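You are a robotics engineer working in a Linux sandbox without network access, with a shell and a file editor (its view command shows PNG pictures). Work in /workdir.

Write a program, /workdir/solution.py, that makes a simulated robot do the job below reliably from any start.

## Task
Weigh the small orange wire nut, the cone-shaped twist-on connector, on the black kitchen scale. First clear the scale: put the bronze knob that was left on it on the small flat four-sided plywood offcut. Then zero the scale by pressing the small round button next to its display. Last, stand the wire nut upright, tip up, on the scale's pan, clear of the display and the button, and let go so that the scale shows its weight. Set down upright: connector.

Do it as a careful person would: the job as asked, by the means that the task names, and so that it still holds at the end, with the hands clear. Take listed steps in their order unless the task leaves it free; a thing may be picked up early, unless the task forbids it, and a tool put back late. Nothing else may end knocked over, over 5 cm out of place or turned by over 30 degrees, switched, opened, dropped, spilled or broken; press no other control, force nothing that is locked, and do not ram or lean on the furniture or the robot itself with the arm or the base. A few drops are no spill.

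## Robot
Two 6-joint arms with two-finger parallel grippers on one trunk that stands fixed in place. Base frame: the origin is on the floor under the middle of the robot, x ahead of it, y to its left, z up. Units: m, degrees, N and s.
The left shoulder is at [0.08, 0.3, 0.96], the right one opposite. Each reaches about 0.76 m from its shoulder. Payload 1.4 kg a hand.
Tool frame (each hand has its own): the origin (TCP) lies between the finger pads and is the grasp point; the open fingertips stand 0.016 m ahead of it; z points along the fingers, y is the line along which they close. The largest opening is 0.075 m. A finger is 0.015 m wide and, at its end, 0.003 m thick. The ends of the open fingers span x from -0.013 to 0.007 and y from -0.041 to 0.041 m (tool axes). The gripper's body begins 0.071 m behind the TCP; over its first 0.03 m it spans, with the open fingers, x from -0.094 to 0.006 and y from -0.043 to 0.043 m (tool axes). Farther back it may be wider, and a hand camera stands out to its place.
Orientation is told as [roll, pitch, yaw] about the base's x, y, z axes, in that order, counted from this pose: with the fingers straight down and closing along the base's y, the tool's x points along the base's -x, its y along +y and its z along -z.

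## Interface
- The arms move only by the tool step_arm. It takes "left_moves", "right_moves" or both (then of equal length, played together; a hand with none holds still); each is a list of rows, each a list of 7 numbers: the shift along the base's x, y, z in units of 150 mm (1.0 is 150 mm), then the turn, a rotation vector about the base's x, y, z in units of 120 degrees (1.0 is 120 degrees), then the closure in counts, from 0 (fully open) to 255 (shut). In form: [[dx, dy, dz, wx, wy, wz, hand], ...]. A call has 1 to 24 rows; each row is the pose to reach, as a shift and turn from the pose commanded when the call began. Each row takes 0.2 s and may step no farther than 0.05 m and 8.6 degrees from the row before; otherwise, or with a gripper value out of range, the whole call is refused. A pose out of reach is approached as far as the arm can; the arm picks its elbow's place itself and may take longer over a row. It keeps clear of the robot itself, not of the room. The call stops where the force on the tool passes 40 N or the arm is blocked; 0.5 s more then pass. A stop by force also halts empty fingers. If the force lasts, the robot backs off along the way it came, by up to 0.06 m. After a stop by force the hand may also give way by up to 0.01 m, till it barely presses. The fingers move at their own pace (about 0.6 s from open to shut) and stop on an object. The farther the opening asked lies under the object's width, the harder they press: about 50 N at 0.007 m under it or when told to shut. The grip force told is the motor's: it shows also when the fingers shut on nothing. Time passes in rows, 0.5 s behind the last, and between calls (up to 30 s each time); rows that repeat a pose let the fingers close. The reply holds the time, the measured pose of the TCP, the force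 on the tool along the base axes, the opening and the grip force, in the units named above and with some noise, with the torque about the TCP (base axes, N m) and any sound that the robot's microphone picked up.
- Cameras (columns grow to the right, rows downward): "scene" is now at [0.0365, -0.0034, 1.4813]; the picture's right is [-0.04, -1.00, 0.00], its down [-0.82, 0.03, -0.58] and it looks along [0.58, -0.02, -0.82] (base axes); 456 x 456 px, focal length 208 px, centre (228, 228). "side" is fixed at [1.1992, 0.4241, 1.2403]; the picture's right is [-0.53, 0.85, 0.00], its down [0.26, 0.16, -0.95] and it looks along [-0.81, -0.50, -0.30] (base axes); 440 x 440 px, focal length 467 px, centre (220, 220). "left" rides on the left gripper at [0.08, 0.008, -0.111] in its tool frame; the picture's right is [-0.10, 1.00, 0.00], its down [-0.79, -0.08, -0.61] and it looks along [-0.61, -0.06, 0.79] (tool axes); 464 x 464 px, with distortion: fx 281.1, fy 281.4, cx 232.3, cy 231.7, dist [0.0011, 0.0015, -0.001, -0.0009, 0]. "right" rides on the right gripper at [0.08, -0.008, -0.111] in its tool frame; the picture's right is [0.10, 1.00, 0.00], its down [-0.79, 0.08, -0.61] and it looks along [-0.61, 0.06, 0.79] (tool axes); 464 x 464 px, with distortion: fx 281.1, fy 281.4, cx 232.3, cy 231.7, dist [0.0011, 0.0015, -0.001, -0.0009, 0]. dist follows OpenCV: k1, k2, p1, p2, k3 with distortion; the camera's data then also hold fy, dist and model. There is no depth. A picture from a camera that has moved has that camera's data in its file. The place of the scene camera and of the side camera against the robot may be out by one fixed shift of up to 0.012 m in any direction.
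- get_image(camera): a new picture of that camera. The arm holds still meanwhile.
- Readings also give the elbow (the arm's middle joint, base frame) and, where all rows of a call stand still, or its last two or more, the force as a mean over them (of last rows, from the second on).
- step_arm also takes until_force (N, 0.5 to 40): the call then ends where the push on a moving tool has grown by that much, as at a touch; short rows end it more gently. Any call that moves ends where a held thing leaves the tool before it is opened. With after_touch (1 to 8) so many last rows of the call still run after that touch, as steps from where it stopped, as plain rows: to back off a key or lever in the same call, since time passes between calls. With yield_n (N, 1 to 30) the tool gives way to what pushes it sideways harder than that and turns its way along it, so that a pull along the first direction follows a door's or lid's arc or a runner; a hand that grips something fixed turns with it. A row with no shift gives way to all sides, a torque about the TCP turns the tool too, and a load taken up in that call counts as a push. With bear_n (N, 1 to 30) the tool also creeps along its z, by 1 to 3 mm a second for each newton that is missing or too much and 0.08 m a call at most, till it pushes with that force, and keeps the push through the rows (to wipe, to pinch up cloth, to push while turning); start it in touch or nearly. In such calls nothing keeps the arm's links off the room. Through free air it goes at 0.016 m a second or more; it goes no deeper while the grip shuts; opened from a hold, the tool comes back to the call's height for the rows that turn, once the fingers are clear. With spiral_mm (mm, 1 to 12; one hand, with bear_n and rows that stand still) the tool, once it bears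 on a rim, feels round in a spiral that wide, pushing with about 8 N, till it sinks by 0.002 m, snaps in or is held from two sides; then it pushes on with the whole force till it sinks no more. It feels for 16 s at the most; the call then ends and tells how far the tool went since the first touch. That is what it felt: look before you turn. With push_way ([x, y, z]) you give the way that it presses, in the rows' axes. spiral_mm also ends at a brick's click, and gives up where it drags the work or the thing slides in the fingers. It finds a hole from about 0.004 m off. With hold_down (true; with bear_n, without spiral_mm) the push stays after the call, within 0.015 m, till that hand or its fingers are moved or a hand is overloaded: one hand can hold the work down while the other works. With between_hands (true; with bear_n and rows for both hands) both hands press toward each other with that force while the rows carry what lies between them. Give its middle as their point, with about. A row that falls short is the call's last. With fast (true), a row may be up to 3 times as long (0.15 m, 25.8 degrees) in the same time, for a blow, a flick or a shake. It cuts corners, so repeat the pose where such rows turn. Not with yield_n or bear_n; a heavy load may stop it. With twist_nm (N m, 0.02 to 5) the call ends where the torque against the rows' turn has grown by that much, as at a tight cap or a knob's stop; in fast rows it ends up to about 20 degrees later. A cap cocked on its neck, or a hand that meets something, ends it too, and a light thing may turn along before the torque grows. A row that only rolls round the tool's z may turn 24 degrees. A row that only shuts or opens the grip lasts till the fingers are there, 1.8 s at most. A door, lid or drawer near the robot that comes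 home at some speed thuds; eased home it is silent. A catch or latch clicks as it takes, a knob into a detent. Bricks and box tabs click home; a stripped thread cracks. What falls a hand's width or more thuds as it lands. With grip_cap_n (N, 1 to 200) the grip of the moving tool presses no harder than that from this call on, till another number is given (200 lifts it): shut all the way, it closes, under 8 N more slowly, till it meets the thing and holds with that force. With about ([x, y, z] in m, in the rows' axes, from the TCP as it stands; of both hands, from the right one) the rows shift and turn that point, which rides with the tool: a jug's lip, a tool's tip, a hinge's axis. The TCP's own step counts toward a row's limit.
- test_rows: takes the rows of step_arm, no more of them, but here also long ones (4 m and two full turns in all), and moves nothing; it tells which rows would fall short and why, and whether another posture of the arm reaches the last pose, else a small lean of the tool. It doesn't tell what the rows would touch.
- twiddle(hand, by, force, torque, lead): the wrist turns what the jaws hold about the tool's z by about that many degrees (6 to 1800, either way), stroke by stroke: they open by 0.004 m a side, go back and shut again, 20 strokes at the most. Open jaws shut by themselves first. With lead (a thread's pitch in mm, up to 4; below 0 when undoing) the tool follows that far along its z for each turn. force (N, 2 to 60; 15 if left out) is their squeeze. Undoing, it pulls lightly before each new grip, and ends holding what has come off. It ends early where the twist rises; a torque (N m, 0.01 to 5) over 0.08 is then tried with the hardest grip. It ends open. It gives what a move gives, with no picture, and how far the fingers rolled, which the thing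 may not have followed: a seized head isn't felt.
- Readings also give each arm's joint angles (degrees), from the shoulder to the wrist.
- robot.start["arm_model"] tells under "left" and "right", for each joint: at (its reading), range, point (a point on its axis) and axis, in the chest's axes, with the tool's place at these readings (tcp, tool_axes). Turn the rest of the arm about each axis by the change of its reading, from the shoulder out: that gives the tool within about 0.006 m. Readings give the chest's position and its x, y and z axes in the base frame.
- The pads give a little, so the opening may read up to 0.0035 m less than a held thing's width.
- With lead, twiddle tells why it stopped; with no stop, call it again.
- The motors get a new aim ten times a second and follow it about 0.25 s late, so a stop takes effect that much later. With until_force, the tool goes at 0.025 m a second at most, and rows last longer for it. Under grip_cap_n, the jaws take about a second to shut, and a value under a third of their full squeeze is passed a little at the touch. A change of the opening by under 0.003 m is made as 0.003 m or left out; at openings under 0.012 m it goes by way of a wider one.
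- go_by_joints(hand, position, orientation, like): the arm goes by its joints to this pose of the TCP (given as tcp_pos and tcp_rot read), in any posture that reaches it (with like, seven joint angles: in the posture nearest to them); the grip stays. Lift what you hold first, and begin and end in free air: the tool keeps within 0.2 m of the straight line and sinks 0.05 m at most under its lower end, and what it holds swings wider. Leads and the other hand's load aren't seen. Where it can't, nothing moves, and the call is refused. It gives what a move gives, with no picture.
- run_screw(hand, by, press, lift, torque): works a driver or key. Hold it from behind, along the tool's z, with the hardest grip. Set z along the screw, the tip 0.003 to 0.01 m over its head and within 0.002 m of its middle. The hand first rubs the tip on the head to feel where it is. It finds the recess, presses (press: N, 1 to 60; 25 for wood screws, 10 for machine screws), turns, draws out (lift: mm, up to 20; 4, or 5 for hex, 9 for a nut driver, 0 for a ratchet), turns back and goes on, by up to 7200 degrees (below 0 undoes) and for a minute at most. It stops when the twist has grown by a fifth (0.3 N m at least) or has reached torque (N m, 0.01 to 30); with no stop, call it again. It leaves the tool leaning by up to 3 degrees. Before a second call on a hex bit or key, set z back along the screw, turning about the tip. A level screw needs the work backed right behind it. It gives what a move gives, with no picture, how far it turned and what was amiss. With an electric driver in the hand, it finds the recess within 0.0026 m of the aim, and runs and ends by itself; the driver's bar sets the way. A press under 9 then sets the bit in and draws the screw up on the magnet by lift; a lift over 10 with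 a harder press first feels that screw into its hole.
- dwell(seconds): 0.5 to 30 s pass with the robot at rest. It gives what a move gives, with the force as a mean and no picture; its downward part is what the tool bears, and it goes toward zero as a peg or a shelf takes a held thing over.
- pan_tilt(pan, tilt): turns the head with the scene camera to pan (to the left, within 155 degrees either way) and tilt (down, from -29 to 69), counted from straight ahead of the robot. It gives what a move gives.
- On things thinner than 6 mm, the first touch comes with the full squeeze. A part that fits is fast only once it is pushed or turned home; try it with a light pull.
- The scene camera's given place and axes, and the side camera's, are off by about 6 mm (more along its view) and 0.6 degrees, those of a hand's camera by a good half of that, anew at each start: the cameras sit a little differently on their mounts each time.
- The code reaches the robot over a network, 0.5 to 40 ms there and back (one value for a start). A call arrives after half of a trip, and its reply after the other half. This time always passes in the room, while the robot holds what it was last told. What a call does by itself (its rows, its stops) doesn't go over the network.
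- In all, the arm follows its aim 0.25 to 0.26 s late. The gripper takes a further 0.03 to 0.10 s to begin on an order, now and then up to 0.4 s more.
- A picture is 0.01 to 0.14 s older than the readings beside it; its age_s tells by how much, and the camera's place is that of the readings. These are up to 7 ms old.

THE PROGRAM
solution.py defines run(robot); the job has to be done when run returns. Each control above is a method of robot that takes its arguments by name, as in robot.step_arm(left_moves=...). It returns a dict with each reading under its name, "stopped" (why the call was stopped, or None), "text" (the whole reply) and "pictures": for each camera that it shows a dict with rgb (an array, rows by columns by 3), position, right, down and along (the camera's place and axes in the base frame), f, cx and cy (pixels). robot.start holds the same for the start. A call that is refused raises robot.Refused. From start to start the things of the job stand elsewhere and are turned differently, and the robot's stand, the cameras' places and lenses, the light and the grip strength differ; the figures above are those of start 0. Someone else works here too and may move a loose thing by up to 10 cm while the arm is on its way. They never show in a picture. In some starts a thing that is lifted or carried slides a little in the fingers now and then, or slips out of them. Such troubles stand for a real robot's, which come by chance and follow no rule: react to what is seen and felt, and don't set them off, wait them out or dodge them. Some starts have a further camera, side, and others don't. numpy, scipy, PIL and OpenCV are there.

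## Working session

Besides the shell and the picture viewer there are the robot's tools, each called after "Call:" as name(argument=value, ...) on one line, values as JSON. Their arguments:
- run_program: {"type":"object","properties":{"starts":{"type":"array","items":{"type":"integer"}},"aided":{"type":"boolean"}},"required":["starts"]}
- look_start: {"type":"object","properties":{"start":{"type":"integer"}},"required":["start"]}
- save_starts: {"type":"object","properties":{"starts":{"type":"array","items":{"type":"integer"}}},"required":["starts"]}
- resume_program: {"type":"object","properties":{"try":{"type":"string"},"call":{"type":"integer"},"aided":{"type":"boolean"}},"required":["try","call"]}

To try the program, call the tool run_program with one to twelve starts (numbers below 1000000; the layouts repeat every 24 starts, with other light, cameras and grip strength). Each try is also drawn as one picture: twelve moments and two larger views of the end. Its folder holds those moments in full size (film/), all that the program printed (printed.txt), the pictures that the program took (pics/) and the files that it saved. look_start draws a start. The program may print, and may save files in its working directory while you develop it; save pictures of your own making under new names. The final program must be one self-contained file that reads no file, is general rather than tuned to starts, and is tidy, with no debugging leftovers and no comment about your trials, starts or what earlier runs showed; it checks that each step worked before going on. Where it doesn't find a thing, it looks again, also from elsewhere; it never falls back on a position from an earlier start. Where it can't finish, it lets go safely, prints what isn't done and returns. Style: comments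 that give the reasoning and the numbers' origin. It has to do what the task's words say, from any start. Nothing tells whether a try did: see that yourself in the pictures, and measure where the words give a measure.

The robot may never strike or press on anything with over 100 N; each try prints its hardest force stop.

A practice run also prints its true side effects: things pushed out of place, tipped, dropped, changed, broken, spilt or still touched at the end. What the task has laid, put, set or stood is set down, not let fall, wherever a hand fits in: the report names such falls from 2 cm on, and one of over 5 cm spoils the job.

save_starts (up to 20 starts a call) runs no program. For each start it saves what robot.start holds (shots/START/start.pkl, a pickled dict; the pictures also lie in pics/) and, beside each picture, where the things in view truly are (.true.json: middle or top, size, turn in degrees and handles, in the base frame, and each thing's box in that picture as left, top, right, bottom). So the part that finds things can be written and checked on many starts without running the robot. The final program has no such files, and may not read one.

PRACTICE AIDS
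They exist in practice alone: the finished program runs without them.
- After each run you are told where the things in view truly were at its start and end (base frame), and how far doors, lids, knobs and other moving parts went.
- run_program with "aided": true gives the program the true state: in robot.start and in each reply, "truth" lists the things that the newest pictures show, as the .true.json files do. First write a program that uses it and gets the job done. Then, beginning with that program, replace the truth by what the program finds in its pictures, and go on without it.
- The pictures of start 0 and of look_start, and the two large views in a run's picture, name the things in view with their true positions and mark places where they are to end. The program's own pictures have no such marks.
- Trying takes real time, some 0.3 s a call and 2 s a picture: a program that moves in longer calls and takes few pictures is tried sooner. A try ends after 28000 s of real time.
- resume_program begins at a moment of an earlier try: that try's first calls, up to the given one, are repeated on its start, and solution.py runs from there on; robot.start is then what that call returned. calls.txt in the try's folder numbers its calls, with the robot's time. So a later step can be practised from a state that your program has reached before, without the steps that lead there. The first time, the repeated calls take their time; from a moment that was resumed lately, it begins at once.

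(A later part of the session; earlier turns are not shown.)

View /workdir/v/m.png

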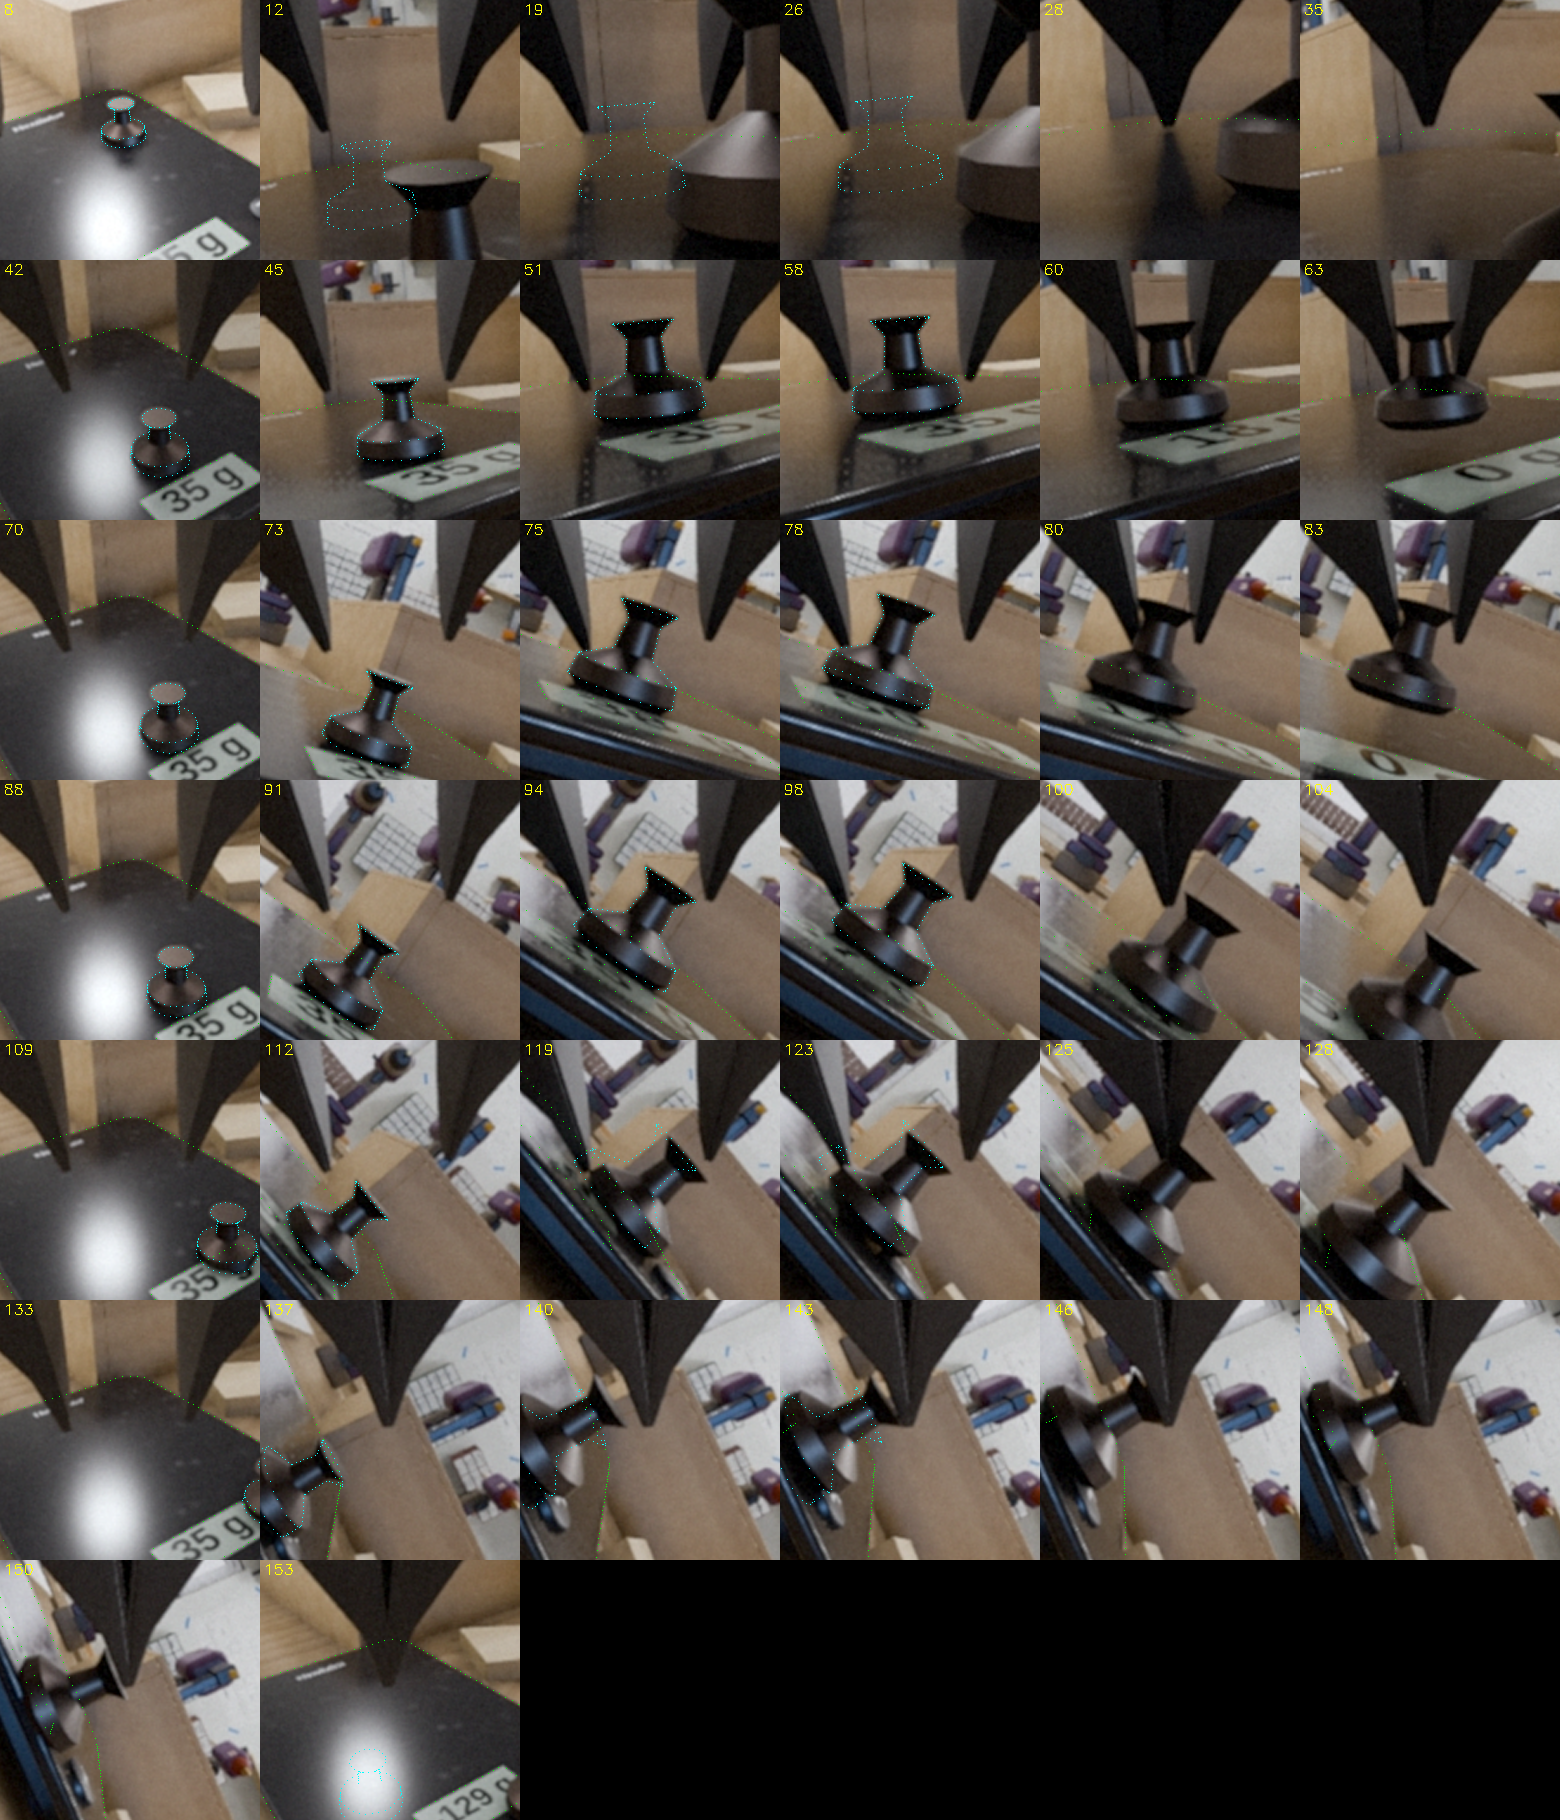

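```bash
cd /workdir; ls; cat build.sh; cat src/a_base.py; cat src/b_vision.py
```

```text
__pycache__
build.sh
cal.pkl
dev.py
exp0.py
exp1.py
exp2.py
exp3.py
explib.py
kin.py
lib.py
mont.py
pics
poses.pkl
runs
scenes.pkl
shots
show.py
solution.py
src
start0
summ.py
t1.py
t10.py
t11.py
t12.py
t13.py
t14.py
t15.py
t16.py
t17.py
t2.py
t3.py
t4.py
t5.py
t6.py
t7.py
t8.py
t9.py
v
vis.py
#!/bin/sh
# usage: build.sh [extra files]; always appends the dev logger
cd /workdir && cat src/[a-y]_*.py "$@" dev.py > solution.py && python -m py_compile solution.py
"""Weigh the wire nut: knob from the scale onto the offcut, tare, nut upright onto the pan.

The arms' readings are off by up to 6 degrees and 25 mm, so the scale serves as the landmark.
The head camera gives the rough layout. Each hand picture is then matched to the scale's
outline, which tells where that hand truly is, and to the outline of the thing to be handled.
Lengths are in metres and angles in degrees, unless a name or comment says otherwise.
"""
import cv2
import numpy as np
from scipy import ndimage
from scipy.spatial.transform import Rotation

MM = 0.001
UP = np.array([0.0, 0.0, 1.0])

# Sizes of the things, as measured in close pictures.
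SCALE_HALF = np.array([110, 85]) * MM       # the scale's x runs from the display to the far end
SCALE_HEIGHT = 18 * MM
SCALE_CORNER, SCALE_PLATE = 18 * MM, 5.5 * MM
DISPLAY_AT, DISPLAY_HALF = np.array([-86.5, -0.5, 0]) * MM, np.array([12.3, 31]) * MM
BUTTON_AT, BUTTON_RADIUS = np.array([-86, -55, 3]) * MM, 9 * MM
PAN_AT, PAN_HALF = np.array([18, 0, 0]) * MM, np.array([70, 73]) * MM
OFFCUT_HALF, OFFCUT_HEIGHT = np.array([50, 37.5]) * MM, 18 * MM
# Knob and nut are turned shapes: (height, radius) from the foot upward.
KNOB = np.array([(2, 16), (8, 15.2), (13, 5.8), (23, 5), (27, 8.8)]) * MM   # a chamfer hides its lowest 2 mm
NUT = np.array([(0, 8), (25, 4)]) * MM
# Only a first guess at a workbench's height; the scale's size in the picture settles it.
BENCH_GUESS = 0.88


class Failure(Exception):
    """A step that could not be done."""


def unit(v):
    return v / (np.linalg.norm(v, axis=-1, keepdims=True) + 1e-12)


def turn(vector):
    """Matrix of a rotation vector given in radians."""
    return cv2.Rodrigues(np.asarray(vector, float))[0]


def turn_between(a, b):
    """Rotation vector (radians, base axes) that takes the axes a to the axes b."""
    return Rotation.from_matrix(b @ a.T).as_rotvec()


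def about_z(degrees):
    return turn(np.radians(degrees) * UP)


def grid(half_x, half_y, step):
    """Level points that fill a rectangle around the origin."""
    xs, ys = (np.linspace(-h, h, 2 * int(h / step) + 1) for h in (half_x, half_y))
    return np.array([(x, y, 0.0) for x in xs for y in ys])


class Slab:
    """A flat box on the bench, known by the middle of its top face and its yaw."""

    def __init__(self, top, yaw, half):
        self.top, self.yaw, self.half = np.array(top, float), float(yaw), half
        self.axes = about_z(yaw)

    def to_world(self, points):
        return self.top + points @ self.axes.T

    def to_local(self, points):
        return (points - self.top) @ self.axes

    def outside(self, points):
        """How far points lie outside the edge, seen from above; negative inside."""
        over = np.abs(self.to_local(points)[..., :2]) - self.half
        return np.linalg.norm(np.maximum(over, 0), axis=-1) + np.minimum(over.max(-1), 0)


# ---------------------------------------------------------------- pictures and outlines

class View:
    """One picture with its camera, and the cue images that outlines are matched to."""

    def __init__(self, shot):
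        self.eye = np.array(shot["position"], float)
        self.axes = Rotation.from_matrix(np.array([shot["right"], shot["down"], shot["along"]]).T).as_matrix()
        self.focal = np.array([shot["f"], shot.get("fy", shot["f"])])
        self.centre = np.array([shot["cx"], shot["cy"]]) - 0.5    # pixel middles are whole numbers
        self.dist = np.array(shot.get("dist", np.zeros(5)), float)
        self.rgb = cv2.GaussianBlur(np.asarray(shot["rgb"], np.float32), (0, 0), 0.7)
        self.free = np.zeros(self.rgb.shape[:2], np.uint8)        # 1 where the own hand hides nothing
        self.free[3:-3, 3:-3] = 1

    def project(self, points, eye=None, axes=None):
        local = (points - (self.eye if eye is None else eye)) @ (self.axes if axes is None else axes)
        flat = np.clip(local[..., :2] / np.maximum(local[..., 2:], MM), -3, 3)
        x, y = flat[..., 0], flat[..., 1]
        r2 = x * x + y * y
        k1, k2, p1, p2, _ = self.dist
        bent = flat * (1 + k1 * r2 + k2 * r2 * r2)[..., None] + np.stack(
            [2 * p1 * x * y + p2 * (r2 + 2 * x * x), p1 * (r2 + 2 * y * y) + 2 * p2 * x * y], -1)
        return bent * self.focal + self.centre

    def rays(self, pixels):
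        """Directions through pixels, in the camera's own axes."""
        matrix = np.array([[self.focal[0], 0, self.centre[0]], [0, self.focal[1], self.centre[1]], [0, 0, 1]])
        flat = cv2.undistortPoints(np.array(pixels, float).reshape(-1, 1, 2), matrix, self.dist)[:, 0]
        return np.c_[flat, np.ones(len(flat))]

    def on_level(self, pixel, height):
        """Where a pixel's ray meets a level plane; None if it doesn't."""
        ray = self.axes @ self.rays(pixel)[0]
        length = (height - self.eye[2]) / ray[2]
        return self.eye + length * ray if length > 0 else None

    def shows(self, pixels):
        index = np.clip(np.round(pixels), 0, np.array(self.free.shape[::-1]) - 1).astype(int)
        return self.free[index[..., 1], index[..., 0]] > 0


def sample(image, pixels):
    """Bilinear values of an image at an array of pixel positions."""
    flat = np.asarray(pixels, np.float32).reshape(-1, 2)
    padded = np.resize(flat, (-(-len(flat) // 512), 512, 2))       # remap wants a picture-shaped map
    values = cv2.remap(image, padded, None, cv2.INTER_LINEAR, borderMode=cv2.BORDER_REPLICATE)
    return values.reshape(-1, *image.shape[2:])[:len(flat)].reshape(pixels.shape[:-1] + image.shape[2:])


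class Outline:
    """Points on the edges of a thing, each with the edge's direction and the way out of the thing."""

    def __init__(self, points, along, outward):
        self.points, self.along, self.outward = points, along, outward

    def __add__(self, other):
        return Outline(*(np.r_[a, b] for a, b in zip(vars(self).values(), vars(other).values())))

    def __getitem__(self, which):
        return Outline(*(a[which] for a in vars(self).values()))

    def placed(self, origin, axes):
        return Outline(origin + self.points @ axes.T, self.along @ axes.T, self.outward @ axes.T)

    def normals(self, project):
        """Unit normals of the edges in the picture, pointing out of the thing."""
        here = project(self.points)
        normal = unit((project(self.points + 0.1 * MM * self.along) - here)[:, ::-1] * [1, -1])
        out = project(self.points + 0.1 * MM * self.outward) - here
        return normal * np.where((normal * out).sum(1) < 0, -1, 1)[:, None]


def rounded_box(half, radius, step):
    """Level outline of a rectangle with round corners, around the origin."""
    points, outward = [], []
    for side in range(4):
        axes = about_z(90 * side)
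        depth, width = half[::-1] if side % 2 else half
        count = max(2, round(2 * (width - radius) / step))
        for t in (np.arange(count) + 0.5) / count * 2 - 1:
            points.append(axes @ [depth, t * (width - radius), 0])
            outward.append(axes[:, 0])
        for angle in (np.arange(4) + 0.5) * np.pi / 8 if radius > 2 * MM else ():
            outward.append(axes @ [np.cos(angle), np.sin(angle), 0])
            points.append(axes @ [depth - radius, width - radius, 0] + radius * outward[-1])
    return Outline(np.array(points), np.cross(UP, outward), np.array(outward))


def scale_outlines(scale, eye):
    """The plate's rim and the display's frame, both with "outward" leading from dark to light.

    On the near sides the black ends at the plate's lower edge, but only from above: a flat view
    shows the dark base under it. Very near points are left out, too; the rim's bevel tells there.
    """
    rim = rounded_box(SCALE_HALF, SCALE_CORNER, 6 * MM).placed(scale.top, scale.axes)
    beyond, height = ((eye - rim.points) * rim.outward).sum(1), eye[2] - scale.top[2]
    rim.points[beyond > 0, 2] -= SCALE_PLATE
    frame = rounded_box(DISPLAY_HALF, MM, 4 * MM).placed(scale.to_world(DISPLAY_AT), scale.axes)
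    frame.outward *= -1
    return rim[(height > 0.7 * beyond) & (np.linalg.norm(rim.points - eye, axis=1) > 0.08)], frame


def offcut_outline(offcut, eye):
    """The top face's edges, and the foot of the sides that face the camera."""
    top = rounded_box(OFFCUT_HALF, MM, 5 * MM).placed(offcut.top, offcut.axes)
    facing = (unit(eye - top.points) * top.outward).sum(1) > 0.1
    return top + top[facing].placed(-OFFCUT_HEIGHT * UP, np.eye(3))


def turned_outline(profile, foot, axis, eye):
    """Visible rings and flanks of a turned shape whose foot is at the origin, seen as if it were at foot."""
    toward = unit(eye - foot - axis * profile[-1, 0] / 2)
    rise = toward @ axis
    front = unit(toward - rise * axis)
    side, level = np.cross(axis, front), np.sqrt(max(1 - rise ** 2, 1e-9))
    parts = []

    def spoke(angle):
        return np.cos(angle) * front + np.sin(angle) * side

    for height, radius in profile[[0, 1, -1] if len(profile) > 2 else [0, 1]]:
        for angle in np.linspace(0, 2 * np.pi, int(1.5 * radius / MM) + 8, endpoint=False):
            away = spoke(angle) + axis * (-1 if height == profile[0, 0] else 1)
            parts.append((height * axis + radius * spoke(angle), spoke(angle + np.pi / 2), away))
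    for (z0, r0), (z1, r1) in zip(profile, profile[1:]):
        grazing = (r1 - r0) * rise / ((z1 - z0) * level)    # cosine of the angle where sight touches the band
        count = round(np.hypot(z1 - z0, r1 - r0) / (1.5 * MM))
        for angle in np.arccos(grazing) * np.array([1, -1]) if abs(grazing) < 1 else ():
            low, high = z0 * axis + r0 * spoke(angle), z1 * axis + r1 * spoke(angle)
            parts += [(low + (high - low) * (i + 0.5) / count, unit(high - low), spoke(angle)) for i in range(count)]
    outline = Outline(*map(np.array, zip(*parts)))
    # A point is hidden where its line of sight runs through the shape.
    sight = outline.points[:, None] + np.arange(1, 32)[:, None] * MM * toward
    height = sight @ axis
    radius = np.linalg.norm(sight - height[..., None] * axis, axis=-1)
    inside = radius < np.interp(height, *profile.T, left=-1, right=-1) - 0.3 * MM
    return outline[~inside.any(1)]


def edge_strength(cue, pixels, normals, offsets, signed):
    """How much like an edge (0 to 1) the cue is at offsets along each normal.

    A cue is scaled so that a step of 1 over two pixels is just clear of the grain. Where the
    dark side is known (signed), only a rise counts; otherwise any change of colour does.
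    """
    line = pixels[..., None, :] + offsets[:, None] * normals[..., None, :]
    across, along = normals[..., None, :], normals[..., None, ::-1] * [1, -1]
    rise = sample(cue, line + across) - sample(cue, line - across)
    drift = sample(cue, line + along) - sample(cue, line - along)
    if signed:
        rise = np.maximum(rise, 0)
    if cue.ndim == 3:
        rise, drift = np.linalg.norm(rise, axis=-1), np.linalg.norm(drift, axis=-1)
    return rise, np.maximum(rise ** 2 - drift ** 2, 0) / (rise ** 2 + drift ** 2 + 1)


def snap(view, parts, project, start, spread, widths, signed):
    """Fit a model's parameters to the picture's edges.

    parts is a list of (outline, cue), and project(points, x) gives pixels. The parameters x
    have a Gaussian prior around zero with the covariance spread. Each outline point is drawn to
    the edges within the next of the widths (pixels), so the fit tightens step by step.
    Returns the parameters, their covariance, the share of visible points that ended on an
    edge, and the number of visible points.
    """
    x, prior = np.array(start, float), np.linalg.inv(spread)
    for width in widths:
        offsets = np.linspace(-2.5, 2.5, 21) * width
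        information, pull, found, seen = prior.copy(), -prior @ x, 0.0, 0
        for outline, cue in parts:
            outline = outline[view.shows(project(outline.points, x))]
            if not len(outline.points):
                continue
            pixels, normals = project(outline.points, x), outline.normals(lambda p: project(p, x))
            rise, likeness = edge_strength(cue, pixels, normals, offsets, signed)
            weight = likeness * rise ** 2 * np.exp(-0.5 * (offsets / width) ** 2) + 1e-9
            gap = weight @ offsets / weight.sum(1)
            trust = (weight * likeness).sum(1) / weight.sum(1) / (1 + (gap / width) ** 2) ** 2
            slope = np.array([((project(outline.points, x + d) - pixels) * normals).sum(1)
                              for d in np.eye(len(x)) * 1e-5]).T / 1e-5
            # Neighbouring points err together, so each counts as good to 1.5 pixels at best.
            weighted = slope.T * trust / max(1.5, width) ** 2
            information += weighted @ slope
            pull += weighted @ gap
            found, seen = found + trust.sum(), seen + len(trust)
        x = x + np.linalg.solve(information, pull)
    return x, np.linalg.inv(information), found / max(seen, 1), seen


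def warm_cue(view):
    """Rises from the black plate to the wood, and hardly to the plate's glare, which is grey."""
    return view.rgb[..., 0] - 0.8 * view.rgb[..., 2]


def scale_parts(view, scale):
    return list(zip(scale_outlines(scale, view.eye), (warm_cue(view) / 6, view.rgb[..., 1] / 12)))
```

```bash
cd /workdir; cat src/c_find.py
```

```text
# ---------------------------------------------------------------- finding the things

def colour_cue(view):
    """Log colours, so that the dark knob's edges count as much as those of light wood."""
    return np.log(view.rgb + 20) / 0.08


def orange_cue(view):
    """Red over green: 0.1 to 0.3 on wood, 0.5 and more on the nut, whatever the brightness."""
    red, green, _ = cv2.split(view.rgb)
    return np.log((red + 10) / (green + 10))


def bench_map(view, image, height, step):
    """The image laid out on a level plane in front of the robot, and that plane's points."""
    xs, ys = np.arange(0.33, 1.0, step), np.arange(-0.75, 0.75, step)
    points = np.stack(np.broadcast_arrays(xs[:, None], ys, height), -1)
    return sample(image, view.project(points)), points


def peaks(score, points, count, apart):
    """Indices of the best places within the arms' reach, no two of them closer than apart."""
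    from_shoulder = np.hypot(points[..., 0] - 0.08, np.abs(points[..., 1]) - 0.3)
    score, found = np.where((from_shoulder < 0.8) & (points[..., 0] > 0.4), score, -np.inf), []
    for _ in range(count):
        found.append(np.unravel_index(score.argmax(), score.shape))
        score[np.linalg.norm(points - points[found[-1]], axis=-1) < apart] = -np.inf
    return found


def rectangles(view, image, half, height, band, count):
    """Places where a rectangle of the given size is higher in the image than all four of its surroundings."""
    step = 2.5 * MM
    plan, points = bench_map(view, image, height, step)
    reach = int((np.linalg.norm(half) + band) / step) + 1
    cells = np.moveaxis(np.mgrid[-reach:reach + 1, -reach:reach + 1], 0, -1) * step
    yaws, scores = np.arange(-90, 90, 5), []
    for yaw in yaws:
        local, sides = cells @ about_z(yaw)[:2, :2], []
        for axis, sign in ((0, 1), (0, -1), (1, 1), (1, -1)):
            over = sign * local[..., axis] - half[axis]
            beside = np.abs(local[..., 1 - axis]) < half[1 - axis] - step
            inner, outer = beside & (over < 0) & (over > -2 * band), beside & (over > 0) & (over < band)
            sides.append(cv2.filter2D(plan, -1, np.float32(inner / inner.sum() - outer / outer.sum())))
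        scores.append(np.min(sides, 0) + 0.25 * np.mean(sides, 0))
    best, which = np.max(scores, 0), np.argmax(scores, 0)
    return [(best[i], Slab(points[i], yaws[which[i]], half)) for i in peaks(best, points, count, half[1])]


def fit_slab(view, slab, parts, spread, widths, signed):
    """Shift and turn a slab till its outline lies on the edges; spread is in metres and radians."""
    def project(points, x):
        return view.project(slab.top + x[:3] + (points - slab.top) @ turn(x[3] * UP).T)

    x, _, match, seen = snap(view, parts, project, np.zeros(4), np.diag(spread) ** 2, widths, signed)
    return Slab(slab.top + x[:3], slab.yaw + np.degrees(x[3]), slab.half), match, seen


def find_scale(view):
    """The scale in a head picture: a dark rectangle with the display at one end. None if there is none."""
    warm = warm_cue(view)
    dark = -np.clip(warm / np.percentile(warm, 70), 0, 0.6)
    fits = []
    for _, rough in rectangles(view, dark, SCALE_HALF, BENCH_GUESS + SCALE_HEIGHT, 12 * MM, 3):
        for yaw in (rough.yaw, rough.yaw + 180):
            slab = Slab(rough.top, yaw, SCALE_HALF)
            fits.append(fit_slab(view, slab, scale_parts(view, slab), (0.02, 0.02, 0.02, 0.1),
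                                 (2, 2, 1.5, 1, 1, 0.7, 0.7, 0.7), True))
    scale, match, _ = max(fits, key=lambda fit: fit[1] * fit[2])
    return scale if match > 0.5 else None


def fit_offcut(view, rough, spread, widths):
    """The offcut fitted to the edges near a rough place, and how well it matches (0 to 1)."""
    outline = offcut_outline(rough, view.eye)
    offcut, match, seen = fit_slab(view, rough, [(outline, 2 * colour_cue(view))],
                                   (spread, spread, 2 * MM, 15 * spread), widths, False)
    return offcut, match * min(1, 2 * seen / len(outline.points))


def offcut_guesses(view, scale):
    """Pale, plain rectangles of the offcut's size in a head picture, the likeliest first."""
    pale, guesses = np.log(cv2.split(view.rgb)[1] + 10), []
    for contrast, rough in rectangles(view, pale, OFFCUT_HALF, scale.top[2] - SCALE_HEIGHT + OFFCUT_HEIGHT, 8 * MM, 8):
        offcut, match = fit_offcut(view, rough, 5 * MM, (1, 1, 0.7, 0.7))
        mottle = sample(pale, view.project(offcut.to_world(grid(*(OFFCUT_HALF - 8 * MM), 4 * MM)))).std()
        if scale.outside(offcut.top) > 0:
            guesses.append((match + 0.5 * min(contrast, 0.3) - max(0, mottle - 0.08), offcut))
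    return [offcut for score, offcut in sorted(guesses, key=lambda guess: -guess[0]) if score > 0.4]


def nut_guesses(view, scale):
    """Small orange spots in a head picture, the likeliest first."""
    step, bench = 2 * MM, scale.top[2] - SCALE_HEIGHT
    plan, points = bench_map(view, orange_cue(view), bench + NUT[-1, 0] / 2, step)
    around = np.hypot(*np.mgrid[-13:14, -13:14]) * step
    # Measured against the most orange of its surroundings, a pencil or a handle doesn't stand out.
    spot = cv2.GaussianBlur(plan, (0, 0), 1) - cv2.dilate(plan, np.uint8((around > 22 * MM) & (around < 26 * MM)))
    return [np.r_[points[i][:2], bench] for i in peaks(spot, points, 3, 30 * MM) if spot[i] > 0.08]


def search_turned(view, profile, axis, feet, cue):
    """Among many places for a turned shape's foot, the best one of each 4 cm cell, the best first."""
    found, cells = [], np.round(feet[:, :2] / 0.04).astype(int)
    for cell in np.unique(cells, axis=0):
        places = feet[(cells == cell).all(1)]
        outline = turned_outline(profile, places.mean(0), axis, view.eye)[::2]
        normals = outline.placed(places.mean(0), np.eye(3)).normals(view.project)
        pixels = view.project(places[:, None] + outline.points)
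        likeness = edge_strength(cue, pixels, normals, np.zeros(1), False)[1][..., 0]
        score = (likeness * view.shows(pixels)).mean(1)
        found.append((score.max(), places[score.argmax()]))
    return [foot for score, foot in sorted(found, key=lambda item: -item[0])]


def fit_turned(view, profile, axis, foot, spread, cue):
    """A turned shape's foot fitted to the edges near a rough place, and how well it matches (0 to 1)."""
    outline = turned_outline(profile, foot, axis, view.eye).placed(foot, np.eye(3))
    shift, _, match, seen = snap(view, [(outline, cue)], lambda points, x: view.project(points + x), np.zeros(3),
                                 np.diag(spread) ** 2, (2, 1.5, 1, 1, 1, 0.8), False)
    return foot + shift, match * min(1, 2.5 * seen / len(outline.points))


def track_turned(view, profile, axis, foot, reach, cue):
    """The same, after a search across the line of sight; the distance then comes from the apparent size."""
    sight = unit(foot - view.eye)
    side = unit(np.cross(UP, sight))
    across = grid(reach, 0.7 * reach, 0.8 * MM) @ np.array([side, np.cross(sight, side), sight])
    rough = search_turned(view, profile, axis, foot + across, 1.5 * cv2.GaussianBlur(cue, (0, 0), 1))
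    return max((fit_turned(view, profile, axis, place, (4 * MM, 4 * MM, 3 * MM), cue) for place in rough[:3]),
               key=lambda fit: fit[1])



def fit_camera(view, scale, spread, lost):
    """The shift and turn of a hand camera that lays the scale's outline on the picture.

    If lost, the camera may be too far off for the nearest edges to be the right ones, so the
    fit begins from the best of many poses drawn from the spread.
    """
    def project(points, x):
        return view.project(points, view.eye + x[:3], turn(x[3:]) @ view.axes)

    parts, starts, widths = scale_parts(view, scale), [np.zeros(6)], (6, 5, 4, 3, 2, 2, 1.5, 1, 1, 1)
    if lost:
        tries = np.random.default_rng(0).multivariate_normal(np.zeros(6), spread, 3000)
        score = np.zeros(len(tries))
        for outline, cue in parts:
            outline, cue = outline[::2], cv2.GaussianBlur(cue, (0, 0), 3)
            pixels, apart = np.array([project(outline.points, x) for x in tries]), 7 * outline.normals(view.project)
            rise = sample(cue, pixels + apart) - sample(cue, pixels - apart)
            score += (np.clip(rise, -4, 4) * view.shows(pixels)).sum(1)
        starts, widths = tries[np.argsort(-score)[:10]], (10, 8) + widths
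    return max((snap(view, parts, project, start, spread, widths, True) for start in starts),
               key=lambda fit: fit[2] * fit[3])
```

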